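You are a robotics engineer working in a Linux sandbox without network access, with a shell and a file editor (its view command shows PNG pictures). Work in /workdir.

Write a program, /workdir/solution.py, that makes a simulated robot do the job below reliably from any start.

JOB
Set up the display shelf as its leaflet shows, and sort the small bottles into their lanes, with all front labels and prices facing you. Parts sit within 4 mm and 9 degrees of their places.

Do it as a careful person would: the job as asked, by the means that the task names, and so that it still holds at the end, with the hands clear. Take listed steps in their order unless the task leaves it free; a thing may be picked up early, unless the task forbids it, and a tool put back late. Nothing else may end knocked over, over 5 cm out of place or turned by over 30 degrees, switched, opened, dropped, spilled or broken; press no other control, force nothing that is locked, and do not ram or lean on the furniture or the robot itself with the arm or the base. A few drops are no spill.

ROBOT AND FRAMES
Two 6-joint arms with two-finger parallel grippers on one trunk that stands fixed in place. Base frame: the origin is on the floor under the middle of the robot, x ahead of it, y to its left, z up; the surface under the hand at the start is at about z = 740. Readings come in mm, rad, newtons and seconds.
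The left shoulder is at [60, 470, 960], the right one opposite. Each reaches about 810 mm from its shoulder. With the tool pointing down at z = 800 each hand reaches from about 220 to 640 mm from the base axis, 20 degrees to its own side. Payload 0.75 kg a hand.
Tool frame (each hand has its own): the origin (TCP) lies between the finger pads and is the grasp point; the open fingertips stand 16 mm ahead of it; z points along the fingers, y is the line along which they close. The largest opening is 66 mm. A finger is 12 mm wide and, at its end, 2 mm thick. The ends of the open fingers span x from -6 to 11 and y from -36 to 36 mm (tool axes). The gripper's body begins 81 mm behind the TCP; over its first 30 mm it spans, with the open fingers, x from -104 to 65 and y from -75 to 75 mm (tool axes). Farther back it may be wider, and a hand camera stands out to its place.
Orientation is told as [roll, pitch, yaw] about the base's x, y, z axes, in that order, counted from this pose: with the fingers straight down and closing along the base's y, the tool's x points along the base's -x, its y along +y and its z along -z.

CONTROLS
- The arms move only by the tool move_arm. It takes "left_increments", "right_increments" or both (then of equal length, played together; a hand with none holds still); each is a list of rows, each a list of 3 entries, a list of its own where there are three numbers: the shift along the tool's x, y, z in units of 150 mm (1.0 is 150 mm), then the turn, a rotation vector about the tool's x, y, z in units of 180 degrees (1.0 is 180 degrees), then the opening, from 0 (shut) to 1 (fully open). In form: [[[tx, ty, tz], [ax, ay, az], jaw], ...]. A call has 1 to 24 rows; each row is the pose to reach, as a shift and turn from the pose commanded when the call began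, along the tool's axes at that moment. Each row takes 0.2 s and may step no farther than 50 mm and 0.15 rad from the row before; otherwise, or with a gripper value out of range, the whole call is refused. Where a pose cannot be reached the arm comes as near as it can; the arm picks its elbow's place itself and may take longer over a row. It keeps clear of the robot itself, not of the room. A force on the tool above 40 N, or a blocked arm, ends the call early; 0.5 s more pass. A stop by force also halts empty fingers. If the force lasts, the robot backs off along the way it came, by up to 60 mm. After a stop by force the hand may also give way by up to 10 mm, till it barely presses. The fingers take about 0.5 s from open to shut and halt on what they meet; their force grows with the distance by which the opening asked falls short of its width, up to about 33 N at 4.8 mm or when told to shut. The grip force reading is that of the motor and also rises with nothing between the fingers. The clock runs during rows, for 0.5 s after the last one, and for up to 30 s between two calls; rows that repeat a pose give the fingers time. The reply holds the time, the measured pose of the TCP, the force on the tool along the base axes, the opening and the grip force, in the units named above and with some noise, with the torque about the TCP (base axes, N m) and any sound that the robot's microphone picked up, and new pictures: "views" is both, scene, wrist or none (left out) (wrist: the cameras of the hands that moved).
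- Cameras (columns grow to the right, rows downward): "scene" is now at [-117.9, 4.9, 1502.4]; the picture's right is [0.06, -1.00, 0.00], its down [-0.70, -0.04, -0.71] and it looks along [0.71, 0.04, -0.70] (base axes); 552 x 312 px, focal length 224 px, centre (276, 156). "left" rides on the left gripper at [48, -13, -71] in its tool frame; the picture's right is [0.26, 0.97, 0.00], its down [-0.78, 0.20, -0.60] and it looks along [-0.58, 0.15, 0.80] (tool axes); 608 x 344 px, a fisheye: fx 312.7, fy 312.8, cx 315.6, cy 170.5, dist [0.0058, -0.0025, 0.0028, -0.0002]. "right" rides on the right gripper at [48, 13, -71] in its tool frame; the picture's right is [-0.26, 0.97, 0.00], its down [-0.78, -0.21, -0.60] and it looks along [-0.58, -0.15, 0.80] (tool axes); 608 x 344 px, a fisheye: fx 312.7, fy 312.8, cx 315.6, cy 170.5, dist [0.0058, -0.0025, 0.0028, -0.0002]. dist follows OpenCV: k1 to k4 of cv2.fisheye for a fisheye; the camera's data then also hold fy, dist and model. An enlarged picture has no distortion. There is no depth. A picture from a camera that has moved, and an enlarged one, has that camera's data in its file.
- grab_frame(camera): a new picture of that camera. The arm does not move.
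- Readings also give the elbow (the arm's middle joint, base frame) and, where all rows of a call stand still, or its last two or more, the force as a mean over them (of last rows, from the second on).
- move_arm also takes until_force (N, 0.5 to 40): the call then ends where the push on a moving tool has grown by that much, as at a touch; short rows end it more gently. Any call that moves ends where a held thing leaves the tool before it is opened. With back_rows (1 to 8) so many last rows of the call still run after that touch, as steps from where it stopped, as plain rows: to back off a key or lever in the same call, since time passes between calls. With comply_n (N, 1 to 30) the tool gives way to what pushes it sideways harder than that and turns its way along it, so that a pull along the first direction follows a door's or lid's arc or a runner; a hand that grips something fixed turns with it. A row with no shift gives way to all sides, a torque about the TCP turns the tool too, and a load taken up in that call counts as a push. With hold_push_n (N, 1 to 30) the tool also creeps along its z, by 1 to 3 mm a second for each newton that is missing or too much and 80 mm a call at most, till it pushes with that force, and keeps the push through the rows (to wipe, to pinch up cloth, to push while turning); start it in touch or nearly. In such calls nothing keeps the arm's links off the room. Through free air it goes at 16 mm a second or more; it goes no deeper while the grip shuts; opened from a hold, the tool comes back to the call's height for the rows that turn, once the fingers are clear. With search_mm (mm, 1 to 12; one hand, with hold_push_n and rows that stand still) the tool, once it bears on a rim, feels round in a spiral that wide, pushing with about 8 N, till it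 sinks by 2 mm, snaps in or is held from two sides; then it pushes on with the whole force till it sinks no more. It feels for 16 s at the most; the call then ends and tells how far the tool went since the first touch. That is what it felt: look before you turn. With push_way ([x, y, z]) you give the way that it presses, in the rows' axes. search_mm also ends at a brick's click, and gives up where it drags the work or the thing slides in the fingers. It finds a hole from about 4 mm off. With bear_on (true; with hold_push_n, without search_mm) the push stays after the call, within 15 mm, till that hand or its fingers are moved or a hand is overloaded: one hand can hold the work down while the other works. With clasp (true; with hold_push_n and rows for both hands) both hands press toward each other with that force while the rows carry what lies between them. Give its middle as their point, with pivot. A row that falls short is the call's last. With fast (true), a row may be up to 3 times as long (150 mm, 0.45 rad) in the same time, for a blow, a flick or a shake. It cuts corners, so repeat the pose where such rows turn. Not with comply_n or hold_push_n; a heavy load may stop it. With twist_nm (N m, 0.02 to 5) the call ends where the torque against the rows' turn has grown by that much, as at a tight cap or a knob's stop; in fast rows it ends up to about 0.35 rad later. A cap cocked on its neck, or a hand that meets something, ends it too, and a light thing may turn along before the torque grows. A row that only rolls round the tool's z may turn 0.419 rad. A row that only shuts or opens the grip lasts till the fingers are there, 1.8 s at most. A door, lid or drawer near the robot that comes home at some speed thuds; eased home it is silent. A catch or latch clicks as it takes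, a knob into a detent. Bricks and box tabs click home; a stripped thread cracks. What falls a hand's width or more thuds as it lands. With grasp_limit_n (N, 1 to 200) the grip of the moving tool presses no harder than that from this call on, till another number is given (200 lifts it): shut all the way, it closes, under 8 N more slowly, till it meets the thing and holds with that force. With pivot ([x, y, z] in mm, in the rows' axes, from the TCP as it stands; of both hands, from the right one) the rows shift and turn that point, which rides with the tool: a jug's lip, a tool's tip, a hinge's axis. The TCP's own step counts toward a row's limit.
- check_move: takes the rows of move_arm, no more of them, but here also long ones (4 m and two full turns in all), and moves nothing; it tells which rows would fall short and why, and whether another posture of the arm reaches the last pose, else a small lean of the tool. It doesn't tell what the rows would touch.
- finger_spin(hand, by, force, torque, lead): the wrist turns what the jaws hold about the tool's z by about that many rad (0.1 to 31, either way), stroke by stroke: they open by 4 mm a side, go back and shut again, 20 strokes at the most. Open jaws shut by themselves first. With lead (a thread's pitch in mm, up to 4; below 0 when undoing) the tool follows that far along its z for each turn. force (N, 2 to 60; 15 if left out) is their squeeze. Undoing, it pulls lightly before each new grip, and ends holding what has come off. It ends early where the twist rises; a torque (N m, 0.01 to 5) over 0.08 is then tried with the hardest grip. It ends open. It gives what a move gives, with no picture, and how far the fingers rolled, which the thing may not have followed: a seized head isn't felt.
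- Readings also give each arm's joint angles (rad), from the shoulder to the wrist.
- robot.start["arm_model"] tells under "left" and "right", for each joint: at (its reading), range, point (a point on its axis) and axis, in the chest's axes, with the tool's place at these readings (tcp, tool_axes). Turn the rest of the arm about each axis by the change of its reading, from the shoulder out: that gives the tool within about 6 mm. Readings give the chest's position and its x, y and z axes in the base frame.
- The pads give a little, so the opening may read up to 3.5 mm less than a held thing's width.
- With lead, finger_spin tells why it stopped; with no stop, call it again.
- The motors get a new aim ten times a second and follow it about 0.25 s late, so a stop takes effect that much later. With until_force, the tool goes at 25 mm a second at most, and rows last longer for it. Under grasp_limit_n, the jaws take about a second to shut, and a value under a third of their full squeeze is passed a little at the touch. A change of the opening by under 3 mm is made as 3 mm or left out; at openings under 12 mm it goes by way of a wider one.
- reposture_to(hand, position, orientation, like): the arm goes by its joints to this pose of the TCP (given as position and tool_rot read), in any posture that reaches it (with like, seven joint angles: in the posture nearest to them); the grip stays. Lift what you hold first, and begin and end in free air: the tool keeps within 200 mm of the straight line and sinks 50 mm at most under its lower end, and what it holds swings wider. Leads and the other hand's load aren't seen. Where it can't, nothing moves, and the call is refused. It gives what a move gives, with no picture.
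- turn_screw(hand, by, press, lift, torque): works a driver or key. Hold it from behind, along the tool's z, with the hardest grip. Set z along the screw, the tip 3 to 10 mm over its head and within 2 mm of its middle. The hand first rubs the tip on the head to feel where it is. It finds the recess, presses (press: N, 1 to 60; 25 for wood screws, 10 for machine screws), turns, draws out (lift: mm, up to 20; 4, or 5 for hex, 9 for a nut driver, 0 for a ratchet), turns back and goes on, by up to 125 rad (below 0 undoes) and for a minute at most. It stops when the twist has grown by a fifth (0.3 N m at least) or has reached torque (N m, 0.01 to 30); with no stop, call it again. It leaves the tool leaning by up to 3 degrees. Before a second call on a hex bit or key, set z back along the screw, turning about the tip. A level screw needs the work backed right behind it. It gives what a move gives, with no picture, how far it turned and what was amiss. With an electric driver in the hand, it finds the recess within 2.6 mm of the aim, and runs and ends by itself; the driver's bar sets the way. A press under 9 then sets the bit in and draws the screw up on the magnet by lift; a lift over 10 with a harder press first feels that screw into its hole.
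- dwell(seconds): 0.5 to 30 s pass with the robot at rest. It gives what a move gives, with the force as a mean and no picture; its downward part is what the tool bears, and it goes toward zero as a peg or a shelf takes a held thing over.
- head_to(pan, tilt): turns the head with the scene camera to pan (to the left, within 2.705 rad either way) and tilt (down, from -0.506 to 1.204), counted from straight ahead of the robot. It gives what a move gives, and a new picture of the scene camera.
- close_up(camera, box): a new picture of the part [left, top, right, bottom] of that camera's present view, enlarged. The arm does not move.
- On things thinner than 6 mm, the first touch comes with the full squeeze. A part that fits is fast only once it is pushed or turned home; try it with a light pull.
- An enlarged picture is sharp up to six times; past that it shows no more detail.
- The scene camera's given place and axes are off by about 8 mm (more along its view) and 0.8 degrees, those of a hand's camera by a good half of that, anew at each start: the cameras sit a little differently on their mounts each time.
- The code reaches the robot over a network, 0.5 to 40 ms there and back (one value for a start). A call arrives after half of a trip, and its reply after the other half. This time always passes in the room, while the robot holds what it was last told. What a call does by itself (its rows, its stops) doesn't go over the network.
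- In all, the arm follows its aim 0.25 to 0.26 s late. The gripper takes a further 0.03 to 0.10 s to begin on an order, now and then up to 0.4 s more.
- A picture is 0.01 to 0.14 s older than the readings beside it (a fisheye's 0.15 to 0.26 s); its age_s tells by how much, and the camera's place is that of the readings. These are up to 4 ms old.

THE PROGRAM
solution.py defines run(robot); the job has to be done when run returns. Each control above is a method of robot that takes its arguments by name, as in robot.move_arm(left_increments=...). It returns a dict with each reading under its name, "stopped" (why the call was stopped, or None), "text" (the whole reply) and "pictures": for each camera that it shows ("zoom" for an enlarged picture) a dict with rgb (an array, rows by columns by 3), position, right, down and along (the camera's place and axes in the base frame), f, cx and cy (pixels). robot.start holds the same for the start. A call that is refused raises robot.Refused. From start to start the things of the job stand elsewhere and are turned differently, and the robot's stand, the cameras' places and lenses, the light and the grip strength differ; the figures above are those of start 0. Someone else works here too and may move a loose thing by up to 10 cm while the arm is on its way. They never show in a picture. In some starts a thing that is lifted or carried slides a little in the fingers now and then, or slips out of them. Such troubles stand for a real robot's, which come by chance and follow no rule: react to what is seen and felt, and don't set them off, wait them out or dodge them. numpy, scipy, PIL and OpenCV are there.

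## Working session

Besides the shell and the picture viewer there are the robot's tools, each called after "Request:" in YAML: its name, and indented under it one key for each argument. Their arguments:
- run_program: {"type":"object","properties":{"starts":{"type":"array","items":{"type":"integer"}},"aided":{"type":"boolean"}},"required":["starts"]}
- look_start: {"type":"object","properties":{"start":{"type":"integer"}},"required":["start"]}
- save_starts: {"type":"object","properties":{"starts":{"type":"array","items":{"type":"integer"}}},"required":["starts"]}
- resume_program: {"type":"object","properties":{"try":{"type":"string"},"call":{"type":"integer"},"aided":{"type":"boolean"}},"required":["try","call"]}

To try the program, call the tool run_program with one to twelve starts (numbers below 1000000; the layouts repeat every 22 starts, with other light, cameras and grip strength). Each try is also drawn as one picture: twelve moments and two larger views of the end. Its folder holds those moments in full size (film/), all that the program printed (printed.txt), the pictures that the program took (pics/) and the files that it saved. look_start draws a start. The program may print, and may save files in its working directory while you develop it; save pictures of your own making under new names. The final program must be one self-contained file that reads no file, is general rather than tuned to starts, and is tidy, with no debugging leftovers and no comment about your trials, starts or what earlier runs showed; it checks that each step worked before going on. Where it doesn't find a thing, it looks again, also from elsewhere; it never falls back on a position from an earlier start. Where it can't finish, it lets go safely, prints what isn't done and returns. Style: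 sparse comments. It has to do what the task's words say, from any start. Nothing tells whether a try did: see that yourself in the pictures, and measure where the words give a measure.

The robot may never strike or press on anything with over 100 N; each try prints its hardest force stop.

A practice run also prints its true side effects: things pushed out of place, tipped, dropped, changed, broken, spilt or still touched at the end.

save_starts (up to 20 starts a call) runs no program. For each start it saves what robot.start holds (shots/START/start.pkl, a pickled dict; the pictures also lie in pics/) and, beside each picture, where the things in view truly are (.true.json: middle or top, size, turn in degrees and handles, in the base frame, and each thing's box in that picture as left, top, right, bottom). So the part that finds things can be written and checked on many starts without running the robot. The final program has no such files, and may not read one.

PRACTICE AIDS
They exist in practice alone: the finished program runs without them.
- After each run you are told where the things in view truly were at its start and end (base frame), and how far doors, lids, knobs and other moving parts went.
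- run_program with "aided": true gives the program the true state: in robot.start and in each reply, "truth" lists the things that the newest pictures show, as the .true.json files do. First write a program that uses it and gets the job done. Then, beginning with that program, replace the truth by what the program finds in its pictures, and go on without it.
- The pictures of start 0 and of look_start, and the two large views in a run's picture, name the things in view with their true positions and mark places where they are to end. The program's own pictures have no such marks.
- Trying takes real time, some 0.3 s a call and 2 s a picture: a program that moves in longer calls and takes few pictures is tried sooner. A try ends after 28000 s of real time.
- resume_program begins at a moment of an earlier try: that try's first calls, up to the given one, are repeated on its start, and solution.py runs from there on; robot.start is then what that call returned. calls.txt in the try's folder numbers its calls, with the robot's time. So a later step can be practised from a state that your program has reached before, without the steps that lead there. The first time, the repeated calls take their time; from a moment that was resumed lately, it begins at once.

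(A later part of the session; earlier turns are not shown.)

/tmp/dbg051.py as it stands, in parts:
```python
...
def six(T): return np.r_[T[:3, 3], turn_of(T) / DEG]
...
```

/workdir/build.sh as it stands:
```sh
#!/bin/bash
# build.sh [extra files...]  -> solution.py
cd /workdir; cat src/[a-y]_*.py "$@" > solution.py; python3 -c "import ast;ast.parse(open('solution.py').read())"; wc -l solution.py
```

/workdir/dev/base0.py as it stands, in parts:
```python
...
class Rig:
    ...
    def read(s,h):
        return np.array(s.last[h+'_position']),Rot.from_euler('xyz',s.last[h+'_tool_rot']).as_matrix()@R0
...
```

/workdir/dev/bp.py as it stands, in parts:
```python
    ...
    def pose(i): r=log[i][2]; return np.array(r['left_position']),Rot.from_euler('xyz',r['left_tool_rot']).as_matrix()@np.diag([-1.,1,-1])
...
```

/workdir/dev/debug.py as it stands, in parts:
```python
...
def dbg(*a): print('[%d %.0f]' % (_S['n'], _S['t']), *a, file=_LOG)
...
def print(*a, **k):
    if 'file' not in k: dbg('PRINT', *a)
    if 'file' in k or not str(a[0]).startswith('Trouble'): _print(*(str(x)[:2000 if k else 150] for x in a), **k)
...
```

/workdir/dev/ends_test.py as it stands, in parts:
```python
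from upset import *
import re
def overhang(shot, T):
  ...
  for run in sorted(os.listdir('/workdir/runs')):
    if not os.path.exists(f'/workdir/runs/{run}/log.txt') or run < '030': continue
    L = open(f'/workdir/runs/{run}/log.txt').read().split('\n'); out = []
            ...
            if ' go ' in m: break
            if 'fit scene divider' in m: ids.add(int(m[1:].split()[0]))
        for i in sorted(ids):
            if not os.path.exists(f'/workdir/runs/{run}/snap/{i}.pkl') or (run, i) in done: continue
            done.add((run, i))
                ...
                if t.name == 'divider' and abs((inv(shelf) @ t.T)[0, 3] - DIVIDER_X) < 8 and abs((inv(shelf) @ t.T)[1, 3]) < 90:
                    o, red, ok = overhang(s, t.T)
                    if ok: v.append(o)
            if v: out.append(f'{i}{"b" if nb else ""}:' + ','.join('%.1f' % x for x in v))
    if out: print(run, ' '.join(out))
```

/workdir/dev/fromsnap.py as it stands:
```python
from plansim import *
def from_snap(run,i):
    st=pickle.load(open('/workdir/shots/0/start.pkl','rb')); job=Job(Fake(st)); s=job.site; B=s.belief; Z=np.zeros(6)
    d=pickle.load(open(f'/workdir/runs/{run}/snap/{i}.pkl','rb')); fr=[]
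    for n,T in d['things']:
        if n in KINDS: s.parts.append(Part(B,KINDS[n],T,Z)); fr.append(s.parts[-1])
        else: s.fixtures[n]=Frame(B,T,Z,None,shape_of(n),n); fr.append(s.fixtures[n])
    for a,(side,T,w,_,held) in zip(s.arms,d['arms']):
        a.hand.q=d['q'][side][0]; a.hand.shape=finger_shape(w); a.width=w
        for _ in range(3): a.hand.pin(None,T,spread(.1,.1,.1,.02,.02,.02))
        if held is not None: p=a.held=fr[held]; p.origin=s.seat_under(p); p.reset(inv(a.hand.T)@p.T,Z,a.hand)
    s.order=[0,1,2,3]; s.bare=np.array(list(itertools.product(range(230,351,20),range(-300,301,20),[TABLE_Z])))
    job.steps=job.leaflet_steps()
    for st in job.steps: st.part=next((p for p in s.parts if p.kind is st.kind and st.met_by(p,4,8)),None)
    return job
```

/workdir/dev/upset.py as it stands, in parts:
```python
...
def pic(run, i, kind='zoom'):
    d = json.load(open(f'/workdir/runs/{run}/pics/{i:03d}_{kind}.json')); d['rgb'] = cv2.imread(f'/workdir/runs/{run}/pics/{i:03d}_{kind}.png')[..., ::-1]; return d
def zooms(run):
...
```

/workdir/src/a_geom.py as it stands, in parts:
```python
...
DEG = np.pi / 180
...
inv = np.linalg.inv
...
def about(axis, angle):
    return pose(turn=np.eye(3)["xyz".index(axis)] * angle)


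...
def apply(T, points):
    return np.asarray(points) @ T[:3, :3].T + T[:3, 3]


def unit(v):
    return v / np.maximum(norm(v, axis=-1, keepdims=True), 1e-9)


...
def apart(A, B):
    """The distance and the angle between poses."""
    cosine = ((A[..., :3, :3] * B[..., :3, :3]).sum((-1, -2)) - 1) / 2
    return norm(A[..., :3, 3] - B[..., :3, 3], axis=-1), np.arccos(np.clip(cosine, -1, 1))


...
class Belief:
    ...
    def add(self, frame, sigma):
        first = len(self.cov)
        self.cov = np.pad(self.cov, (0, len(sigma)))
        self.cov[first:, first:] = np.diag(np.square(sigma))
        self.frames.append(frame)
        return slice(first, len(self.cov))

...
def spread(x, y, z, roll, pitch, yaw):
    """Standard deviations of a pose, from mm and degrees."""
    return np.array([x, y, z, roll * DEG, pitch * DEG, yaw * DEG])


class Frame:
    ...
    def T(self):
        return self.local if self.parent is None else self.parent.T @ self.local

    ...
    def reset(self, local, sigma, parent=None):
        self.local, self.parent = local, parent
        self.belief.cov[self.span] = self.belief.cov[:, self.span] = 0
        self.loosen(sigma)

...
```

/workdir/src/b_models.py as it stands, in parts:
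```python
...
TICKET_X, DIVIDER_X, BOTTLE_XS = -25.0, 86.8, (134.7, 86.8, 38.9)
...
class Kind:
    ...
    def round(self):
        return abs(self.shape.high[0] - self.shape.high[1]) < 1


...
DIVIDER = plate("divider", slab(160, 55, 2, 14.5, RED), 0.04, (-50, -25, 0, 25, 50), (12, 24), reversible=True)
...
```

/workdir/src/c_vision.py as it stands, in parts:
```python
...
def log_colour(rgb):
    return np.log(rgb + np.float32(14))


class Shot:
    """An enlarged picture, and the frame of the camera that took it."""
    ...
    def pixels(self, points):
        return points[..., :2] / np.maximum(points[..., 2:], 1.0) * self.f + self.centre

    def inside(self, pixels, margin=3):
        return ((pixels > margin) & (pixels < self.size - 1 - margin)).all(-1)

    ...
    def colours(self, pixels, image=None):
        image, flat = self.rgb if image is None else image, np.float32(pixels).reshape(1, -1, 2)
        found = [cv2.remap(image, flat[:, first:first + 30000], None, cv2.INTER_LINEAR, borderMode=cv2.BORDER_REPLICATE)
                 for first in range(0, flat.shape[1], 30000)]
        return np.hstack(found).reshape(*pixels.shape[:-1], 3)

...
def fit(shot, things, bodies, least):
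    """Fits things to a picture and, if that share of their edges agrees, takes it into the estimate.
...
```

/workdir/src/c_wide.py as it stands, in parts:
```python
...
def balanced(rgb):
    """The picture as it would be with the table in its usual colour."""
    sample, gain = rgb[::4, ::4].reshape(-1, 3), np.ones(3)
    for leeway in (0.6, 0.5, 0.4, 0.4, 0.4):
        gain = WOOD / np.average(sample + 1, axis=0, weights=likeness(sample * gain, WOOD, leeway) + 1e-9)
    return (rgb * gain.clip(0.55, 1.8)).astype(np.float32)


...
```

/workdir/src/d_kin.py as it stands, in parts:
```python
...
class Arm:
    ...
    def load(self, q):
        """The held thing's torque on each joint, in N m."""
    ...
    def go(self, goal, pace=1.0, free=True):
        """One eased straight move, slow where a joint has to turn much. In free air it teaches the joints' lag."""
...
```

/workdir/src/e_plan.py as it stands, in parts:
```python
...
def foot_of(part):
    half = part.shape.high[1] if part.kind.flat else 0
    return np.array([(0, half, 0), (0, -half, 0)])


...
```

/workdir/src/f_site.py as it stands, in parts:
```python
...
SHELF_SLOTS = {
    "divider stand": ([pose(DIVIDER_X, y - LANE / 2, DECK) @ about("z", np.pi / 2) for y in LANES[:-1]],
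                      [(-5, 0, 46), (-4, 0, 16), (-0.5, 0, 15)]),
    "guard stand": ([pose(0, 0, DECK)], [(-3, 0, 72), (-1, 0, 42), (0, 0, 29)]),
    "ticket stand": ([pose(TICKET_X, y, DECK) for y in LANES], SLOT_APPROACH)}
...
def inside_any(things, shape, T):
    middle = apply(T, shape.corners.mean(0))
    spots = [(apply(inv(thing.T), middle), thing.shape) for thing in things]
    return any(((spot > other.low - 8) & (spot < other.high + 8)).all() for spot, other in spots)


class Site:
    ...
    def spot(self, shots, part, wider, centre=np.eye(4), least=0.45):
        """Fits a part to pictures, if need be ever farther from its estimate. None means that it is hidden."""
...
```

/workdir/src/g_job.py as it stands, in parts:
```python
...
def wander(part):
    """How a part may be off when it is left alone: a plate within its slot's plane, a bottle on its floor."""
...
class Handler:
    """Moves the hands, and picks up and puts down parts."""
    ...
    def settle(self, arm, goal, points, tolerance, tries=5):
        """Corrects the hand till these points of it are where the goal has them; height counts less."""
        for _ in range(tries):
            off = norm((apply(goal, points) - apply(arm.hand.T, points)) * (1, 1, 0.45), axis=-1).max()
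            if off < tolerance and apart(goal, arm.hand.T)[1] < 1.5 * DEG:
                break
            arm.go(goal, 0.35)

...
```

View /workdir/m.png

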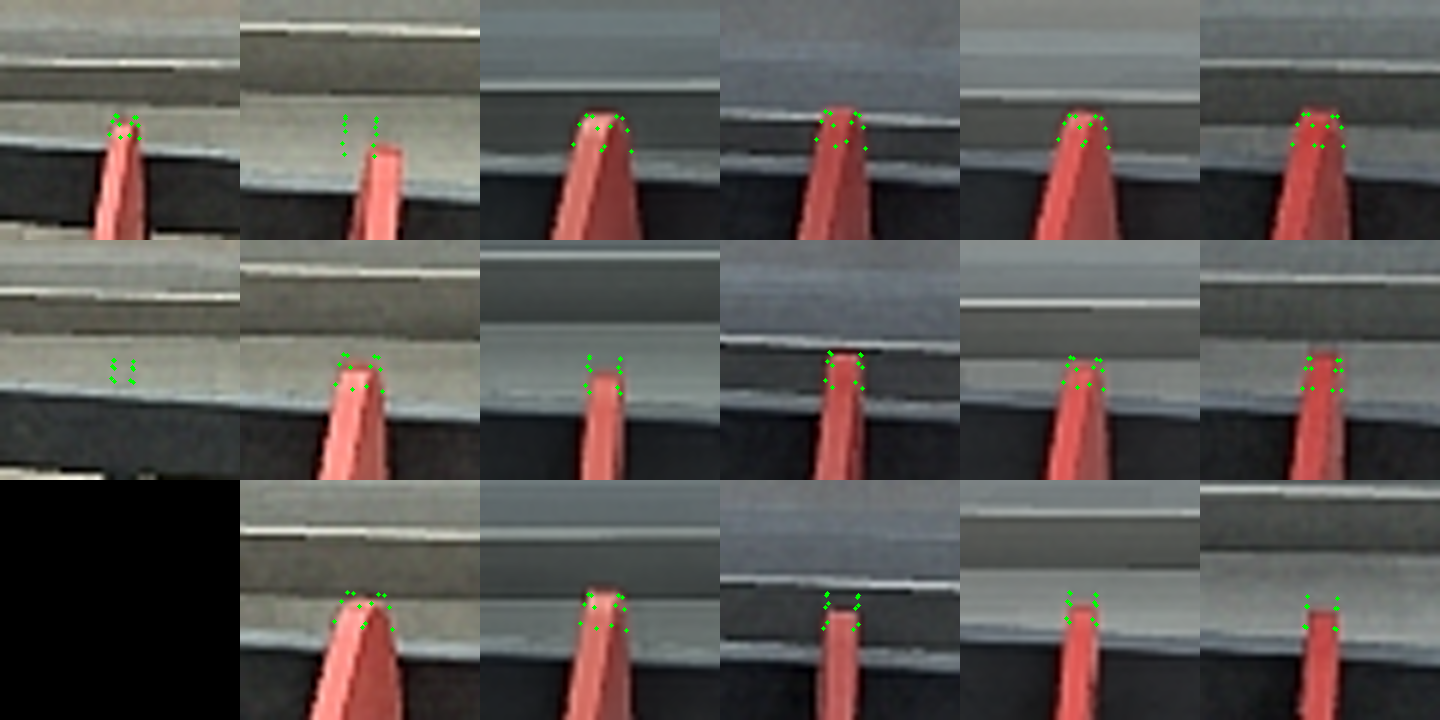

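```bash
cd /workdir/dev && cat > ends_pos.py <<'EOF'
from upset import *
def overhang2(shot, T):
    far = np.sign(T[0, 1]); hub = np.array([0, far * 65.5, 40.5])
    sight = unit(hub - apply(inv(T), shot.camera.T[:3, 3])); up = unit(np.cross(sight, (far, 0, 0))); up *= np.sign(up[2])
    r = np.arange(4, 30, .5); px = shot.pixels(apply(inv(shot.camera.T) @ T, hub + r[:, None] * up + np.arange(-4, 4.1)[:, None, None] * (1, 0, 0)))
    red = (log_colour(shot.colours(px, balanced(shot.smooth))) @ (1, -1, 0)).max(0)
    return (red > max(red[:8].mean() / 2, .35)).sum() * .5 + 4 - 14.5, red, shot.inside(px).all()
if __name__ == '__main__':
  for i in (221, 269, 520, 567):
    job = from_snap('072_start410', 207); s = job.site; _, d = load('072_start410', 207)
    s.camera.reset(d['cam'], spread(.3, .3, .3, .03, .03, .03)); shot = Shot(pic('071_start410', i), s.camera); sh = s.fixtures['shelf']
    print(i, 'shelf', s.fit(shot, [sh]))
    for st in job.steps[:3]:
        p = st.part; a = overhang2(shot, st.seat.T)[0]
        for _ in range(2): ok = s.spot([shot], p, wander(p))
        print('   ', ok, six(inv(sh.T) @ p.T)[:3], 'tip %.1f' % (p.T[2, 1] * np.sign(p.T[0, 1]) / DEG), 'seat', a, 'est', overhang2(shot, p.T)[0])
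EOF
python3 ends_pos.py
sed -i 's/o, red, ok = overhang(s, t.T)/o, red, ok = overhang2(s, shelf @ min(SHELF_SLOTS["divider stand"][0], key=lambda L: apart(shelf @ L, t.T)[0]))/; s/^import re/from ends_pos import overhang2/' ends_test.py; python3 ends_test.py | cut -c1-200
```

```text
221 shelf 0.7946410176606621
    True [ 87.55 -78.18  15.44] tip -2.1 seat -1.5 est -0.5
    True [92.03 -1.01 19.29] tip 4.7 seat 7.5 est 1.0
    True [88.09 77.38 16.57] tip 0.0 seat 1.5 est 1.0
269 shelf 0.7564676765817785
    True [ 86.72 -78.09  15.23] tip -0.9 seat -1.5 est 0.0
    True [92.73 -0.93 19.02] tip 4.6 seat 7.5 est 0.5
    True [88.09 77.38 16.57] tip 0.0 seat 2.0 est 1.0
520 shelf 0.7003105536818284
    True [ 86.62 -78.12  15.14] tip -0.7 seat -1.5 est 0.0
    True [92.31 -0.96 19.5 ] tip 4.6 seat 8.0 est 0.5
    True [88.09 77.38 16.57] tip 0.0 seat 2.0 est 1.0
567 shelf 0.7110993003064009
    True [ 86.61 -78.13  15.1 ] tip -0.6 seat -1.5 est 0.0
    True [91.97 -1.02 20.34] tip 3.4 seat 7.5 est 0.5
    True [88.09 77.38 16.57] tip 0.0 seat 1.5 est 1.0
030_start242 1085b:-10.5,2.0,-5.5
030_start243 1025b:-10.5,0.5,-1.0 1061b:-10.5,0.5,-1.0 1134b:-10.5,0.5,-1.0
030_start244 1111b:-10.5,4.0,-8.0
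030_start245 1316b:-3.5,-0.5,-1.5
030_start246 1159b:-1.5,-10.5,0.0
030_start247 995b:-10.5,0.0,-0.5
031_start248 1073b:-10.5,-4.0,-1.5
031_start249 1043b:-10.5,0.5,-0.5
031_start250 186:2.5 188:2.5,1.5,0.5 999b:-7.0,0.0,0.5
031_start251 1043b:-9.5,-3.0,0.5
031_start252 1145b:-10.5,1.0,-1.0
031_start253 981b:-10.5,-1.0,-0.5
035_start260 1120b:-2.0,-10.5,-3.5 1298b:-2.0,-10.5,-3.0 1300b:-2.0,-10.5,-3.5 1302b:-2.0,-10.5,-3.5 1304b:-2.0,-10.5,-3.5 1306b:-2.0,-10.5,-3.5 1308b:-2.0,-10.5,-3.5 1310b:-2.0,-10.5,-3.5
035_start261 507b:0.5,1.0 508b:-1.0,0.5,1.0 1057b:-10.5,0.0,1.0 1172b:-10.5,0.0,0.5 1173b:-10.5,0.0,0.5 1174b:-10.5,0.0,0.5 1175b:-10.5,0.0,0.5 1176b:-10.5,0.0,0.5 1177b:-10.5,0.0,0.5 1178b:-10.5,0.0,
035_start262 1090b:-10.5,0.5,-1.5 1181b:-10.0,-3.0,-1.5 1182b:-10.5,-3.0,-1.5 1183b:-10.5,-3.0,-1.5 1184b:-10.5,-2.5,-1.5 1185b:-10.5,-2.5,-1.5 1186b:-10.5,-2.5,-1.5 1187b:-10.5,-2.5,-1.5
035_start263 1101b:1.5,-2.5,2.0 1249b:-10.5,-4.0,2.0
036_start260 1128b:-1.5,-10.5,-2.5 1163b:-1.5,-10.5,-2.0 1166b:-1.5,-10.5,-2.0 1169b:-1.5,-10.5,-2.0 1172b:-1.5,-10.5,-2.0 1175b:-1.5,-10.5,-2.0 1178b:-1.5,-10.5,-2.0 1181b:-1.5,-10.5,-2.0
036_start261 947b:-10.5,0.5,0.0 1053b:-10.5,0.5,0.5
036_start262 1089b:-10.5,0.5,-1.5 1231b:-10.5,0.5,-2.0
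036_start264 1148b:-8.5,-1.0,-1.5 1355b:-8.0,-1.0,-1.5 1357b:-8.0,-1.0,-1.5 1359b:-6.0,-1.0,-1.5 1361b:-7.5,-1.0,-1.5 1363b:-9.5,-1.0,-1.5 1365b:-7.5,-1.0,-1.5 1367b:-9.5,-1.0,-1.5
037_start260 1140b:-1.5,-10.5,-2.0 1729b:-1.5,-10.5,-1.5
037_start263 1081b:-8.0,-1.0,0.5 1604b:-1.5,-1.5,0.5
037_start265 624b:-1.0,1.5,-0.5 625b:-1.5,1.0,-1.0 1065b:-10.5,1.0,-4.0 1648b:-10.5,1.0,-1.5
051_start301 176:0.0,-2.5,1.5 178:1.0,-1.5,1.5 219:1.0,-2.5,2.0 221:1.5,-1.5,2.0 383:-1.5,2.0 385:1.0,-1.5,2.0 1098b:-10.5,-2.5,1.5 1258b:-10.5,-2.5,-0.5 1421b:-10.5,-2.0,1.5
051_start308 185:1.0,0.5 187:1.5,1.0,0.0 228:1.5,1.0 230:3.0,1.5,0.5 391:1.0,0.5 393:2.5,1.0,0.5 566b:1.5,0.5 567b:2.5,1.0,0.5 1031b:-10.5,0.5,-4.0 1197b:-8.5,0.5,-0.5
051_start312 195:-1.0,2.0,0.5 197:-0.5,2.0,0.5 220:-0.5,2.0,0.5 222:-0.5,2.0,0.5 247:-0.5,2.5,1.0 249:-0.5,2.0,1.0
051_start320 187:-1.0 189:-0.5,1.0,-1.0 237:-0.5 239:-1.0,1.0,-1.0 401:-0.5,-1.0 403:-1.0,1.0,-1.0 462b:-0.5,-0.5 463b:-0.5,1.0,-1.0 858b:-0.5,-9.5,-2.0 1205b:-1.0,-10.0,-1.0
060_start18 88:-10.5 280:-1.0 301:-1.0 327:-1.0 347:-1.0 363:-1.0 370:-1.0,-10.5 903:-1.0,-8.5 1177:-0.5 1280:-0.5 1528:-0.5 1632:-0.5 1655:-0.5 1889:-1.5 2120:-2.0 2889:-2.0 3136:-2.0 3892:-2.0 3906:
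062_start2 326:1.0 341:1.0 357:1.0 373:1.0 389:1.0 405:1.0 421:1.0 437:1.0
062_start9 269:-0.5,-0.5 271:0.0,0.0,-1.0
064_start18 337:-1.5,-1.0 339:-1.0,-1.0,-1.0 610:-1.5,-1.0 612:-0.5,-0.5,-1.0
064_start5 514:2.0,0.5,-2.5 517:2.0,1.0,-1.5 735:2.5,1.0,-1.5 738:2.5,1.5,-1.5
068_start374 171:1.0,0.0 173:0.5,1.5,-0.5 214:1.5,0.0 216:1.0,1.5,-0.5 381:2.0,0.0 383:1.0,2.0,-0.5 1212b:-10.5,1.5,-1.5
068_start389 181:1.5,-0.5,-1.5 183:2.0,-0.5,-1.5 222:1.5,-0.5,-1.5 224:2.0,-1.0,-1.5 391:-0.5,-1.5 393:1.5,-0.5,-1.5 408:-0.5,-1.5 410:1.5,-0.5,-1.5 1231b:-10.5,-1.0,-1.5
072_start410 205:1.5,-1.0 207:2.0,1.5,-1.0
```

```bash
cd /workdir/dev && cat > ends2.py <<'EOF'
from upset import *
def rise(shot, T):
    points = apply(inv(shot.camera.T) @ T, DIVIDER.shape.edges[:, 0])
    top = points[shot.pixels(points)[:, 1].argmin()]
    steps = np.arange(-10, 14, .5)
    px = shot.pixels(top + np.stack(np.broadcast_arrays(np.arange(-7, 7.1)[:, None], -steps, 0), -1))
    red = (log_colour(shot.colours(px, balanced(shot.smooth))) @ (1, -1, 0)).max(0)
    return steps[0] + .5 * np.argmin(np.r_[red > max(red[:8].mean() / 2, .35), False]), shot.inside(px).all()
if __name__ == '__main__':
  for i in (221, 269, 520, 567):
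    job = from_snap('072_start410', 207); s = job.site; _, d = load('072_start410', 207)
    s.camera.reset(d['cam'], spread(.3, .3, .3, .03, .03, .03)); shot = Shot(pic('071_start410', i), s.camera); sh = s.fixtures['shelf']
    s.fit(shot, [sh]); print(i, [rise(shot, st.seat.T)[0] for st in job.steps[:3]])
  done = set()
  for run in sorted(os.listdir('/workdir/runs')):
    if not os.path.exists(f'/workdir/runs/{run}/log.txt') or run < '030': continue
    L = open(f'/workdir/runs/{run}/log.txt').read().split('\n'); out = []
    for k, l in enumerate(L):
        if 'REVIEW' not in l: continue
        ids = set()
        for m in L[max(0, k - 120):k][::-1]:
            if ' go ' in m: break
            if 'fit scene divider' in m: ids.add(int(m[1:].split()[0]))
        for i in sorted(ids):
            if not os.path.exists(f'/workdir/runs/{run}/snap/{i}.pkl') or (run, i) in done: continue
            done.add((run, i))
            s, d = load(run, i); shelf = next(t.T for t in d['th'] if t.name == 'shelf')
            nb = sum(1 for t in d['th'] if t.name in KINDS and not KINDS[t.name].flat and inside_any([x for x in d['th'] if x.name == 'shelf'], DIVIDER.shape, t.T @ pose(z=-20)))
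            v = []
            for t in sorted(d['th'], key=lambda t: -t.T[1, 3]):
                if t.name == 'divider' and abs((inv(shelf) @ t.T)[0, 3] - DIVIDER_X) < 8 and abs((inv(shelf) @ t.T)[1, 3]) < 90:
                    o, ok = rise(s, shelf @ min(SHELF_SLOTS["divider stand"][0], key=lambda L: apart(shelf @ L, t.T)[0]))
                    if ok: v.append('%.1f/%.1f' % (o, t.T[2, 1] * np.sign(t.T[0, 1]) / DEG))
            if v and len(out) < 7: out.append(f'{i}{"b" if nb else ""}:' + ','.join(v))
    if out: print(run[4:], ' '.join(out).replace('-0.0', '0').replace('/0.0', '/0'))
EOF
python3 ends2.py | cut -c1-230
```

```text
221 [np.float64(-1.5), np.float64(8.0), np.float64(1.5)]
269 [np.float64(-1.5), np.float64(8.0), np.float64(2.0)]
520 [np.float64(-1.5), np.float64(8.0), np.float64(2.0)]
567 [np.float64(-1.5), np.float64(8.0), np.float64(1.5)]
start242 1085b:-9.5/0,2.0/0,-6.0/-0.1
start243 1025b:-10.0/0,0.5/-0.6,-1.0/0 1061b:-10.0/0,0.5/-0.6,-1.0/0 1134b:-10.0/0,0.5/-0.6,-1.0/0
start244 1111b:-10.0/0,4.5/0,-7.5/0
start245 1316b:-0.5/0,-1.5/0,-4.0/0
start246 1159b:-10.0/0,0.5/0,-1.5/0.1
start247 995b:-10.0/0,0.0/0,-0.5/0
start248 1073b:-10.0/0,-2.0/0,-10.0/-0.1
start249 1043b:-10.0/0,0.5/0,-0.5/0
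start250 186:2.5/-0.3 188:0.5/0,1.5/0,2.5/0 999b:0.5/0,0.0/0,-10.0/0
start251 1043b:-10.0/0,0.5/0,-2.5/0
start252 1145b:-10.0/0,1.0/0,-1.0/0
start253 981b:-10.0/0,-1.0/0,-0.5/0.1
start260 1120b:-10.0/0,-2.0/-0.4,-3.0/-0.4 1298b:-10.0/0,-2.0/-0.6,-3.0/-0.4 1300b:-10.0/0,-2.0/-0.7,-3.5/-0.5 1302b:-10.0/0,-2.0/-0.8,-3.5/-0.6 1304b:-10.0/0,-2.0/-0.9,-3.5/-0.6 1306b:-10.0/0,-2.0/-1.0,-3.5/-0.9 1308b:-10.0/0,-2.
start261 507b:0.5/0,1.0/0 508b:-1.0/0,0.5/0,1.0/0 1057b:-10.0/0,0.0/0,1.0/0 1172b:-10.0/0,0.0/-0.2,0.5/0 1173b:-10.0/0,0.0/-0.4,0.5/0 1174b:-10.0/0,0.0/-0.5,0.5/0.1 1175b:-10.0/0,0.0/-0.5,1.0/0.1
start262 1090b:-10.0/0,1.0/0,-1.5/0 1181b:-10.0/0,-3.0/0,-1.5/0 1182b:-10.0/0,-3.0/-0.2,-1.0/0 1183b:-10.0/0,-2.5/-0.4,-1.5/0 1184b:-10.0/0,-2.5/-0.4,-1.5/0 1185b:-10.0/0,-2.5/-0.5,-1.5/0 1186b:-10.0/0,-2.5/-0.6,-1.0/0
start263 1101b:2.0/0,2.0/0,-2.5/0.1 1249b:-10.0/0,2.0/0.1,-10.0/0
start260 1128b:-10.0/0,-1.5/-0.9,-2.0/-0.4 1163b:-10.0/0,-1.5/-1.3,-2.0/-0.4 1166b:-10.0/0,-1.5/-1.5,-2.0/-0.4 1169b:-10.0/0,-1.5/-1.6,-2.0/-0.3 1172b:-10.0/0,-1.5/-1.7,-2.0/-0.3 1175b:-10.0/0,-1.5/-1.8,-2.0/-0.3 1178b:-10.0/0,-1.
start261 947b:-10.0/0,0.5/0.2,0.0/-0.6 1053b:-10.0/0,0.5/0.1,0.5/-0.4
start262 1089b:-10.0/0,0.5/0,-1.5/0 1231b:-10.0/0,0.5/0,-2.5/0
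start264 1148b:-9.0/0,-1.0/-0.6,-1.5/0 1355b:-9.5/0,-1.0/-0.5,-1.5/-0.6 1357b:-10.0/0.1,-1.0/-0.5,-1.5/-0.7 1359b:-9.5/0.1,-1.0/-0.5,-1.0/-0.9 1361b:-9.0/0.1,-1.0/-0.5,-1.5/-1.0 1363b:-9.5/0.1,-1.0/-0.5,-1.5/-1.1 1365b:-9.5/0.1,-1
start260 1140b:-10.0/0,-1.5/-0.8,-2.0/-0.4 1729b:-10.0/0,-1.5/-1.0,-1.5/-0.5
start263 1081b:-7.0/0,0.5/0.6,-1.0/0.2 1604b:-1.5/0,0.5/0.6,-1.0/0.1
start265 624b:1.5/0,0.0/-0.7 625b:-1.5/0,1.0/0,-1.0/-0.9 1065b:-10.0/0,1.0/0,-10.0/-1.0 1648b:-10.0/0,1.0/0,-1.5/-0.9
start301 176:0.0/0,1.5/0,-2.0/-0.7 178:1.0/0,1.5/0,-1.5/-0.8 219:1.0/0,2.0/0,-2.5/-0.8 221:1.5/0,2.0/0,-1.5/-0.8 383:2.0/0,-1.5/-1.1 385:1.0/0,2.0/0,-1.5/-1.1 1098b:-10.0/0,1.5/0,-2.5/-1.1
start308 185:1.0/0,0.5/0.2 187:1.5/0,1.0/0,0.0/0.2 228:1.5/0,1.0/0.1 230:3.0/0,1.5/0,0.5/0.2 391:1.0/0,0.5/0 393:2.5/0,1.0/0,0.5/0 566b:1.5/0,0.5/0
start312 195:0.5/0,-1.0/-0.1 197:2.0/0,0.5/0,-0.5/0 220:1.0/0,-0.5/0 222:2.0/0,1.0/0,-0.5/0 247:1.0/0,-0.5/0.1 249:2.0/0,1.0/0,-0.5/0.1
start320 187:-1.0/-0.1 189:1.0/0,-0.5/-0.5,-0.5/0.3 237:-0.5/0.2 239:1.0/0,-1.0/-0.4,-1.0/0.2 401:-1.0/-0.4,-0.5/0.1 403:1.0/0,-1.0/-0.4,-1.0/0.1 462b:-0.5/-0.4,-0.5/0.1
start18 88:-10.0/0 280:-1.0/0 301:-1.0/0 327:-1.0/0 347:-1.0/0 363:-1.0/0 370:-1.0/0,-10.0/0
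start2 326:1.0/0 341:1.0/0 357:1.0/0 373:1.0/0 389:1.0/0 405:1.0/0 421:1.0/0
start9 269:-0.5/0,-0.5/-0.1 271:-1.0/0,0.0/0,0.0/0
start18 337:-1.0/0,-2.0/-2.2 339:-1.0/-0.2,-1.0/0,-1.0/-2.2 610:-1.0/0,-1.5/-2.2 612:-1.0/0,-0.5/0,-1.0/-2.2
start5 514:-2.5/0,0.5/0.5,2.0/-0.2 517:-1.5/-0.3,1.0/0.5,2.0/-0.3 735:-1.5/0,1.0/0.4,2.5/-0.4 738:-1.5/-0.1,1.5/0.4,2.5/-0.4
start374 171:1.0/0,0.0/-0.1 173:0.5/0,1.5/-0.2,-0.5/-0.1 214:1.5/-0.1,0.0/-0.2 216:1.0/0,1.5/0,-0.5/-0.2 381:1.5/-0.1,0.0/-0.1 383:1.0/0,2.0/0,-0.5/-0.1 1212b:-10.0/0,1.5/0.1,-1.5/-0.2
start389 181:1.5/0,-0.5/0,-1.5/0 183:2.0/0,-0.5/0,-1.5/0 222:2.0/0,-0.5/0,-1.5/-0.2 224:2.0/0,-1.0/0,-1.5/-0.2 391:-0.5/0,-1.5/-0.4 393:1.5/0,-0.5/0,-1.5/-0.4 408:-0.5/0,-1.5/-0.4
start410 205:1.5/0,-1.0/0 207:2.0/0,1.5/0,-1.0/0
```

```bash
cd /workdir && cat dev/stop1.py; cat > dev/askew.py <<'EOF'


_lower, _DONE = Handler.lower, []
def lower(h, arm, seat, shift):
    part = arm.held
    if part.kind is not DIVIDER or seat.holder.name != 'shelf' or part in _DONE or len(_DONE) > 2: return _lower(h, arm, seat, shift)
    _DONE.append(part); end = (1, -1)[(len(_DONE) + int(h.site.lenses['scene']['f'] * 1000)) % 2] * np.sign(seat.T[0, 1])
    dbg('ASKEW', six(seat.local)[:3], 'far' if end * seat.T[0, 1] > 0 else 'near')
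    side = np.sign(seat.T[1, 0]) * (1, -1)[len(_DONE) % 2]
    turned = seat.T @ pose(y=-end * 76) @ about('z', side * 2.0 * DEG) @ pose(y=end * 76)
    pts = apply(part.local, foot_of(part))
    h.settle(arm, pose(z=15) @ turned @ inv(part.local), pts, 1.0, 6)
    for z in (6, 0, -5): arm.go(pose(z=z) @ turned @ inv(part.local), .15, free=False)
    part.local = inv(arm.hand.T) @ seat.T
    return np.zeros(3)
Handler.lower = lower
_misses = Handler.misses
Handler.misses = lambda h, arm, part, *a: False if _DONE and part is _DONE[-1] and not part.held and not getattr(part, 'once', 0) and not setattr(part, 'once', 1) else _misses(h, arm, part, *a)
EOF
./build.sh dev/debug.py dev/askew.py dev/stop1.py; python3 - <<'EOF'
import json,glob
for k in range(22):
    for f in glob.glob(f'/workdir/shots/{k}/pics/*scene*.true.json'):
        d=json.load(open(f)); d=d if isinstance(d,list) else d.get('things',d)
        print(k,[ [round(v) for v in t['centre'][:2]] for t in d if 'shelf' in t['name']][:1],end='; ')
EOF
```

```text
_do0 = Job.do
def _do(job, step):
    if step.kind is not DIVIDER: raise Trouble('test ends')
    return _do0(job, step)
Job.do = _do
2571 solution.py
0 []; 1 []; 2 []; 3 []; 4 []; 5 []; 6 []; 7 []; 8 []; 9 []; 10 []; 11 []; 12 []; 13 []; 14 []; 15 []; 16 []; 17 []; 18 []; 19 []; 20 []; 21 []; 
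```

Request:
run_program:
  starts: [410,3,12,7]
  aided: true

```text
start 410: the program ran to its end; ended at 290 s after 218 calls; force stops 0; side effects: none; picture: runs/073_start410/film.png
truly, at the start (base frame, mm): lane divider middle [351.0, 356.0, 775.0], turned -81.0 degrees; lane divider middle [384.0, 362.0, 775.0], turned -81.0 degrees; lane divider middle [418.0, 367.0, 775.0], turned -81.0 degrees; front guard middle [640.0, 60.0, 768.0], turned -86.0 degrees; toilet cleaner ticket middle [425.0, -313.0, 771.0], turned -108.0 degrees; bathroom cleaner ticket middle [410.0, -206.0, 771.0], turned -108.0 degrees; bleach ticket middle [379.0, -298.0, 771.0], turned -108.0 degrees; floor cleaner ticket middle [455.0, -222.0, 771.0], turned -108.0 degrees; small bleach bottle middle [523.0, 494.0, 837.0], turned 61.0 degrees; small toilet cleaner bottle middle [540.0, 409.0, 829.0], turned -71.0 degrees; small floor cleaner bottle middle [558.0, 321.0, 829.0], turned 93.0 degrees; small bathroom cleaner bottle middle [599.0, 510.0, 829.0], turned -93.0 degrees; small toilet cleaner bottle middle [617.0, 422.0, 829.0], turned 116.0 degrees; small bleach bottle middle [634.0, 337.0, 837.0], turned -149.0 degrees; small bathroom cleaner bottle middle [555.0, -187.0, 829.0], turned 97.0 degrees; small floor cleaner bottle middle [558.0, -275.0, 829.0], turned -99.0 degrees
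truly, at the end (base frame, mm): lane divider middle [496.0, 143.0, 783.0], turned -180.0 degrees; lane divider middle [494.0, 61.0, 790.0], turned 177.0 degrees; lane divider middle [495.0, -13.0, 783.0], turned 0.0 degrees; front guard middle [640.0, 60.0, 768.0], turned -86.0 degrees; toilet cleaner ticket middle [425.0, -313.0, 771.0], turned -108.0 degrees; bathroom cleaner ticket middle [410.0, -206.0, 771.0], turned -108.0 degrees; bleach ticket middle [379.0, -298.0, 771.0], turned -108.0 degrees; floor cleaner ticket middle [455.0, -222.0, 771.0], turned -108.0 degrees; small bleach bottle middle [523.0, 494.0, 837.0], turned 61.0 degrees; small toilet cleaner bottle middle [540.0, 409.0, 829.0], turned -71.0 degrees; small floor cleaner bottle middle [558.0, 321.0, 829.0], turned 93.0 degrees; small bathroom cleaner bottle middle [599.0, 510.0, 829.0], turned -93.0 degrees; small toilet cleaner bottle middle [617.0, 422.0, 829.0], turned 116.0 degrees; small bleach bottle middle [634.0, 337.0, 837.0], turned -149.0 degrees; small bathroom cleaner bottle middle [555.0, -187.0, 829.0], turned 97.0 degrees; small floor cleaner bottle middle [558.0, -275.0, 829.0], turned -99.0 degrees
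Stopped: test ends.
Not done: the front guard in its slot, the toilet cleaner ticket at lane 1, the bathroom cleaner ticket at lane 2, the bleach ticket at lane 3, the fl

start 3: the program ran to its end; ended at 250 s after 182 calls; force stops 0; side effects: none; picture: runs/073_start3/film.png
truly, at the start (base frame, mm): lane divider middle [336.0, 259.0, 775.0], turned -92.0 degrees; lane divider middle [370.0, 258.0, 775.0], turned -92.0 degrees; lane divider middle [404.0, 256.0, 775.0], turned -92.0 degrees; front guard middle [637.0, -8.0, 768.0], turned -93.0 degrees; toilet cleaner ticket middle [349.0, -389.0, 771.0], turned -105.0 degrees; bathroom cleaner ticket middle [328.0, -284.0, 771.0], turned -105.0 degrees; bleach ticket middle [303.0, -377.0, 771.0], turned -105.0 degrees; floor cleaner ticket middle [374.0, -297.0, 771.0], turned -105.0 degrees; small bleach bottle middle [520.0, 421.0, 837.0], turned 53.0 degrees; small toilet cleaner bottle middle [523.0, 335.0, 829.0], turned -79.0 degrees; small floor cleaner bottle middle [527.0, 245.0, 829.0], turned 85.0 degrees; small bathroom cleaner bottle middle [598.0, 425.0, 829.0], turned -101.0 degrees; small toilet cleaner bottle middle [602.0, 336.0, 829.0], turned 108.0 degrees; small bleach bottle middle [605.0, 249.0, 837.0], turned -157.0 degrees; small bathroom cleaner bottle middle [532.0, -282.0, 829.0], turned 96.0 degrees; small floor cleaner bottle middle [532.0, -370.0, 829.0], turned -100.0 degrees
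truly, at the end (base frame, mm): lane divider middle [494.0, -112.0, 790.0], turned -179.0 degrees; lane divider middle [496.0, 39.0, 790.0], turned -177.0 degrees; lane divider middle [494.0, -32.0, 790.0], turned 2.0 degrees; front guard middle [637.0, -8.0, 768.0], turned -93.0 degrees; toilet cleaner ticket middle [349.0, -389.0, 771.0], turned -105.0 degrees; bathroom cleaner ticket middle [328.0, -284.0, 771.0], turned -105.0 degrees; bleach ticket middle [303.0, -377.0, 771.0], turned -105.0 degrees; floor cleaner ticket middle [374.0, -297.0, 771.0], turned -105.0 degrees; small bleach bottle middle [520.0, 421.0, 837.0], turned 53.0 degrees; small toilet cleaner bottle middle [523.0, 335.0, 829.0], turned -79.0 degrees; small floor cleaner bottle middle [527.0, 245.0, 829.0], turned 85.0 degrees; small bathroom cleaner bottle middle [598.0, 425.0, 829.0], turned -101.0 degrees; small toilet cleaner bottle middle [602.0, 336.0, 829.0], turned 108.0 degrees; small bleach bottle middle [605.0, 249.0, 837.0], turned -157.0 degrees; small bathroom cleaner bottle middle [532.0, -282.0, 829.0], turned 96.0 degrees; small floor cleaner bottle middle [532.0, -370.0, 829.0], turned -100.0 degrees
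Stopped: test ends.
Not done: the front guard in its slot, the toilet cleaner ticket at lane 1, the bathroom cleaner ticket at lane 2, the bleach ticket at lane 3, the fl

start 12: the program ran to its end; ended at 276 s after 215 calls; force stops 0; side effects: none; picture: runs/073_start12/film.png
truly, at the start (base frame, mm): lane divider middle [393.0, 374.0, 775.0], turned -90.0 degrees; lane divider middle [427.0, 374.0, 775.0], turned -90.0 degrees; lane divider middle [461.0, 374.0, 775.0], turned -90.0 degrees; front guard middle [682.0, 80.0, 768.0], turned -89.0 degrees; toilet cleaner ticket middle [384.0, -265.0, 771.0], turned -74.0 degrees; bathroom cleaner ticket middle [312.0, -186.0, 771.0], turned -74.0 degrees; bleach ticket middle [338.0, -278.0, 771.0], turned -74.0 degrees; floor cleaner ticket middle [359.0, -173.0, 771.0], turned -74.0 degrees; small bleach bottle middle [571.0, 501.0, 837.0], turned 58.0 degrees; small toilet cleaner bottle middle [583.0, 416.0, 829.0], turned -74.0 degrees; small floor cleaner bottle middle [596.0, 327.0, 829.0], turned 90.0 degrees; small bathroom cleaner bottle middle [648.0, 513.0, 829.0], turned -96.0 degrees; small toilet cleaner bottle middle [661.0, 425.0, 829.0], turned 113.0 degrees; small bleach bottle middle [674.0, 339.0, 837.0], turned -152.0 degrees; small bathroom cleaner bottle middle [585.0, -172.0, 829.0], turned 94.0 degrees; small floor cleaner bottle middle [582.0, -260.0, 829.0], turned -102.0 degrees
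truly, at the end (base frame, mm): lane divider middle [544.0, -12.0, 790.0], turned -1.0 degrees; lane divider middle [544.0, 143.0, 783.0], turned -180.0 degrees; lane divider middle [544.0, 67.0, 790.0], turned 2.0 degrees; front guard middle [682.0, 80.0, 768.0], turned -89.0 degrees; toilet cleaner ticket middle [384.0, -265.0, 771.0], turned -74.0 degrees; bathroom cleaner ticket middle [312.0, -186.0, 771.0], turned -74.0 degrees; bleach ticket middle [338.0, -278.0, 771.0], turned -74.0 degrees; floor cleaner ticket middle [359.0, -173.0, 771.0], turned -74.0 degrees; small bleach bottle middle [571.0, 501.0, 837.0], turned 58.0 degrees; small toilet cleaner bottle middle [583.0, 416.0, 829.0], turned -74.0 degrees; small floor cleaner bottle middle [596.0, 327.0, 829.0], turned 90.0 degrees; small bathroom cleaner bottle middle [648.0, 513.0, 829.0], turned -96.0 degrees; small toilet cleaner bottle middle [661.0, 425.0, 829.0], turned 113.0 degrees; small bleach bottle middle [674.0, 339.0, 837.0], turned -152.0 degrees; small bathroom cleaner bottle middle [585.0, -172.0, 829.0], turned 94.0 degrees; small floor cleaner bottle middle [582.0, -260.0, 829.0], turned -102.0 degrees
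Stopped: test ends.
Not done: the front guard in its slot, the toilet cleaner ticket at lane 1, the bathroom cleaner ticket at lane 2, the bleach ticket at lane 3, the fl

start 7: the program ran to its end; ended at 285 s after 224 calls; force stops 0; side effects: none; picture: runs/073_start7/film.png
truly, at the start (base frame, mm): lane divider middle [386.0, 389.0, 775.0], turned -96.0 degrees; lane divider middle [420.0, 385.0, 775.0], turned -96.0 degrees; lane divider middle [454.0, 382.0, 775.0], turned -96.0 degrees; front guard middle [641.0, 58.0, 768.0], turned -86.0 degrees; toilet cleaner ticket middle [359.0, -310.0, 771.0], turned -115.0 degrees; bathroom cleaner ticket middle [355.0, -203.0, 771.0], turned -115.0 degrees; bleach ticket middle [315.0, -290.0, 771.0], turned -115.0 degrees; floor cleaner ticket middle [398.0, -223.0, 771.0], turned -115.0 degrees; small bleach bottle middle [541.0, 516.0, 837.0], turned 56.0 degrees; small toilet cleaner bottle middle [549.0, 429.0, 829.0], turned -76.0 degrees; small floor cleaner bottle middle [558.0, 341.0, 829.0], turned 88.0 degrees; small bathroom cleaner bottle middle [619.0, 524.0, 829.0], turned -98.0 degrees; small toilet cleaner bottle middle [628.0, 435.0, 829.0], turned 111.0 degrees; small bleach bottle middle [636.0, 348.0, 837.0], turned -154.0 degrees; small bathroom cleaner bottle middle [539.0, -180.0, 829.0], turned 96.0 degrees; small floor cleaner bottle middle [539.0, -268.0, 829.0], turned -100.0 degrees
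truly, at the end (base frame, mm): lane divider middle [495.0, 143.0, 783.0], turned 180.0 degrees; lane divider middle [494.0, -12.0, 790.0], turned -1.0 degrees; lane divider middle [494.0, 61.0, 790.0], turned 177.0 degrees; front guard middle [641.0, 58.0, 768.0], turned -86.0 degrees; toilet cleaner ticket middle [359.0, -310.0, 771.0], turned -115.0 degrees; bathroom cleaner ticket middle [355.0, -203.0, 771.0], turned -115.0 degrees; bleach ticket middle [315.0, -290.0, 771.0], turned -115.0 degrees; floor cleaner ticket middle [398.0, -223.0, 771.0], turned -115.0 degrees; small bleach bottle middle [541.0, 516.0, 837.0], turned 56.0 degrees; small toilet cleaner bottle middle [549.0, 429.0, 829.0], turned -76.0 degrees; small floor cleaner bottle middle [558.0, 341.0, 829.0], turned 88.0 degrees; small bathroom cleaner bottle middle [619.0, 524.0, 829.0], turned -98.0 degrees; small toilet cleaner bottle middle [628.0, 435.0, 829.0], turned 111.0 degrees; small bleach bottle middle [636.0, 348.0, 837.0], turned -154.0 degrees; small bathroom cleaner bottle middle [539.0, -180.0, 829.0], turned 96.0 degrees; small floor cleaner bottle middle [539.0, -268.0, 829.0], turned -100.0 degrees
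Stopped: test ends.
Not done: the front guard in its slot, the toilet cleaner ticket at lane 1, the bathroom cleaner ticket at lane 2, the bleach ticket at lane 3, the fl
```

```bash
cd /workdir && cp final069.py solution.py; for r in 410 3 12 7; do echo == $r; grep -E "ASKEW|REVIEW|PRINT|DONE" runs/073_start$r/log.txt | cut -c1-170 | grep -v "Not done"; n=$(grep -m1 REVIEW runs/073_start$r/log.txt | sed 's/^\[\([0-9]*\).*/\1/'); grep -B14 -m1 REVIEW runs/073_start$r/log.txt | grep "divider" | cut -c1-170; done
```

```text
== 410
[94 123] ASKEW [ 86.8 -78.   16.6] near
[105 139] DONE divider [ 0.  0.  0. -0.  0.  0.] est-true [-3.   7.   0.1] yaw -0 tilt 0/0 wall 149 cpu 28
[128 167] ASKEW [86.8  0.  16.6] far
[136 180] DONE divider [ 0.  0.  0. -0. -0.  0.] est-true [-1.9 11.  -5.9] yaw 3 tilt 0/5 wall 188 cpu 30
[163 214] ASKEW [86.8 78.  16.6] near
[171 227] DONE divider [ 0.  0.  0. -0. -0. -0.] est-true [-3.8 10.  -5.9] yaw -2 tilt 0/5 wall 231 cpu 32
[178 237] REVIEW 0.0/0 3.0/2 None None None None None None None None None None None None None None None None None None shelf [405.1  72.1 740.   -0.    0.   -0.1]
[212 282] DONE divider [ 0.3  0.6 -0.  -0.   0.1  0.1] est-true [-3.3  6.7  1.1] yaw 0 tilt 0/0 wall 277 cpu 34
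[218 289] REVIEW 0.0/0 3.2/2 0.9/0 None None None None None None None None None None None None None None None None None shelf [405.1  72.1 740.    0.    0.   -0.1]
[218 289] PRINT Stopped: test ends.
[178 237]    fit scene divider 0.7 [ 2.1  0.3 -0.   0.  -0.1  1.3] est-true [-3.6  8.2 -5.9] yaw -1 tilt 0/5 0.0s
[178 237]    fit scene divider 0.72 [ 1.7  0.2 -2.1  1.8 -0.1  0.9] est-true [-4.5  8.6 -8. ] yaw -1 tilt 2/5 0.0s
[178 237]    fit scene divider 0.92 [ 1.5  8.  -2.8 -3.1 -0.2  2. ] est-true [ 5.6  8.8 -8.8] yaw -0 tilt 3/5 0.0s
[178 237]    fit scene divider 0.74 [ 3.1 -0.3 -0.  -0.   0.5 -2. ] est-true [-2.2  7.9 -6. ] yaw 1 tilt 1/5 0.0s
[178 237]    fit scene divider 0.76 [ 3.  -0.6 -2.3 -1.2  0.4 -1.9] est-true [-2.   8.1 -8.3] yaw 1 tilt 1/5 0.0s
== 3
[95 121] ASKEW [ 86.8 -78.   16.6] near
[102 132] DONE divider [ 0. -0.  0.  0.  0.  0.] est-true [-3.5 -5.4 -5.9] yaw -1 tilt 0/5 wall 142 cpu 28
[133 179] ASKEW [86.8  0.  16.6] far
[140 190] DONE divider [ 0.  0. -0. -0. -0. -0.] est-true [-3.7 -6.3 -5.9] yaw -2 tilt 0/5 wall 194 cpu 31
[162 221] ASKEW [86.8 78.  16.6] near
[174 239] DONE divider [-0. -0.  0. -0. -0.  0.] est-true [-5.7  0.7 -5.9] yaw -3 tilt 0/5 wall 239 cpu 33
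[182 249] REVIEW 2.4/1 1.2/2 3.0/4 None None None None None None None None None None None None None None None None None shelf [403.5 -38.4 740.    0.    0.    0. ]
[182 249] PRINT Stopped: test ends.
[181 249]    fit scene divider 0.75 [ 1.1 -0.  -0.   0.   3.3  2.7] est-true [-5.6 -1.9 -6. ] yaw -0 tilt 3/5 0.0s
[181 249]    fit scene divider 0.8 [1.1 1.2 0.9 0.4 3.3 2.7] est-true [-4.6 -1.9 -5.1] yaw -0 tilt 3/5 0.0s
[181 249]    fit scene divider 0.89 [ 0.6 -0.1 -0.   0.   1.4  1.7] est-true [-3.5 -5.1 -5.9] yaw -0 tilt 1/5 0.0s
[181 249]    fit scene divider 0.9 [ 0.5 -0.8  0.3  0.9  1.6  1.7] est-true [-2.4 -5.1 -5.6] yaw -0 tilt 2/5 0.0s
== 12
[98 126] ASKEW [ 86.8 -78.   16.6] near
[109 142] DONE divider [ 0.  0.  0. -0. -0.  0.] est-true [16.1  9.1 -5.9] yaw 1 tilt 0/7 wall 148 cpu 29
[133 172] ASKEW [86.8  0.  16.6] far
[140 184] DONE divider [ 0.  0.  0.  0. -0. -0.] est-true [15.8  8.2 -5.9] yaw -2 tilt 0/5 wall 189 cpu 31
[162 211] ASKEW [86.8 78.  16.6] near
[171 224] DONE divider [-0. -0.  0. -0. -0.  0.] est-true [16.5 13.2 -5.9] yaw -2 tilt 0/5 wall 227 cpu 33
[179 233] REVIEW 2.9/1 1.5/3 None None None None None None None None None None None None None None None None None None shelf [473.   75.  740.   -0.    0.    0.2]
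[207 265] DONE divider [-0.3  0.5 -0.1 -0.   0.   0.2] est-true [16.  10.7  1. ] yaw 0 tilt 0/0 wall 264 cpu 35
[215 275] REVIEW 2.9/1 4.2/4 0.6/0 None None None None None None None None None None None None None None None None None shelf [473.   75.1 740.   -0.    0.    0.2]
[215 275] PRINT Stopped: test ends.
[178 233]    fit scene divider 0.76 [2.2 0.4 0.  0.  0.1 1.6] est-true [16.9 11.2 -5.9] yaw -0 tilt 0/5 0.0s
[178 233]    fit scene divider 0.85 [ 2.1  4.1  0.  -1.9  0.1  2. ]  0.0s
[178 233]    fit scene divider 0.77 [ 0.5 -0.  -0.  -0.   2.1  1.9] est-true [15.8  9.7 -5.9] yaw 0 tilt 2/5 0.0s
[178 233]    fit scene divider 0.82 [ 0.4  0.2  0.  -1.1  2.1  1.9] est-true [15.   9.5 -5.9] yaw 0 tilt 2/5 0.0s
== 7
[95 124] ASKEW [ 86.8 -78.   16.6] near
[103 135] DONE divider [ 0. -0.  0.  0. -0. -0.] est-true [ 0.7 -8.3 -5.9] yaw 1 tilt 0/7 wall 144 cpu 28
[132 173] ASKEW [86.8  0.  16.6] far
[140 185] DONE divider [ 0.  0.  0.  0. -0.  0.] est-true [ 1.3 -3.3 -5.9] yaw 3 tilt 0/5 wall 189 cpu 30
[164 214] ASKEW [86.8 78.  16.6] near
[172 226] DONE divider [-0.  0.  0.  0. -0. -0.] est-true [ -0.1  -1.3 -10.9] yaw -1 tilt 0/0 wall 228 cpu 31
[179 233] REVIEW 3.0/3 2.2/4 None None None None None None None None None None None None None None None None None None shelf [408.5  58.4 740.    0.    0.   -0.5]
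[216 273] DONE divider [ 0.5  1.7 -1.3  0.1  0.2 -0.1] est-true [ 2.7 -8.  -0.2] yaw -1 tilt 0/0 wall 274 cpu 34
[224 284] REVIEW 3.5/4 2.8/4 2.0/0 None None None None None None None None None None None None None None None None None shelf [408.5  58.5 740.    0.    0.   -0.5]
[224 284] PRINT Stopped: test ends.
[178 233]    fit scene divider 0.5 FAIL est-true [  0.   -1.3 -10.9] yaw -1 tilt 0/0 0.0s
[178 233]    fit scene divider 0.5 FAIL est-true [  0.   -1.3 -10.9] yaw -1 tilt 0/0 0.0s
[178 233]    fit scene divider 0.88 [ 3.2 15.8 -2.6  1.4 -0.   1.2] est-true [ 15.1  -4.6 -13.6] yaw -0 tilt 1/0 0.0s
[178 233]    fit scene divider 0.8 [ 0.7 -0.  -0.  -0.   3.2 -2.2] est-true [ 1.3 -5.5 -6. ] yaw 0 tilt 3/5 0.0s
[178 233]    fit scene divider 0.82 [ 0.7  0.1 -0.4 -1.6  3.3 -2.1] est-true [ 2.2 -5.6 -6.4] yaw 0 tilt 4/5 0.0s
```

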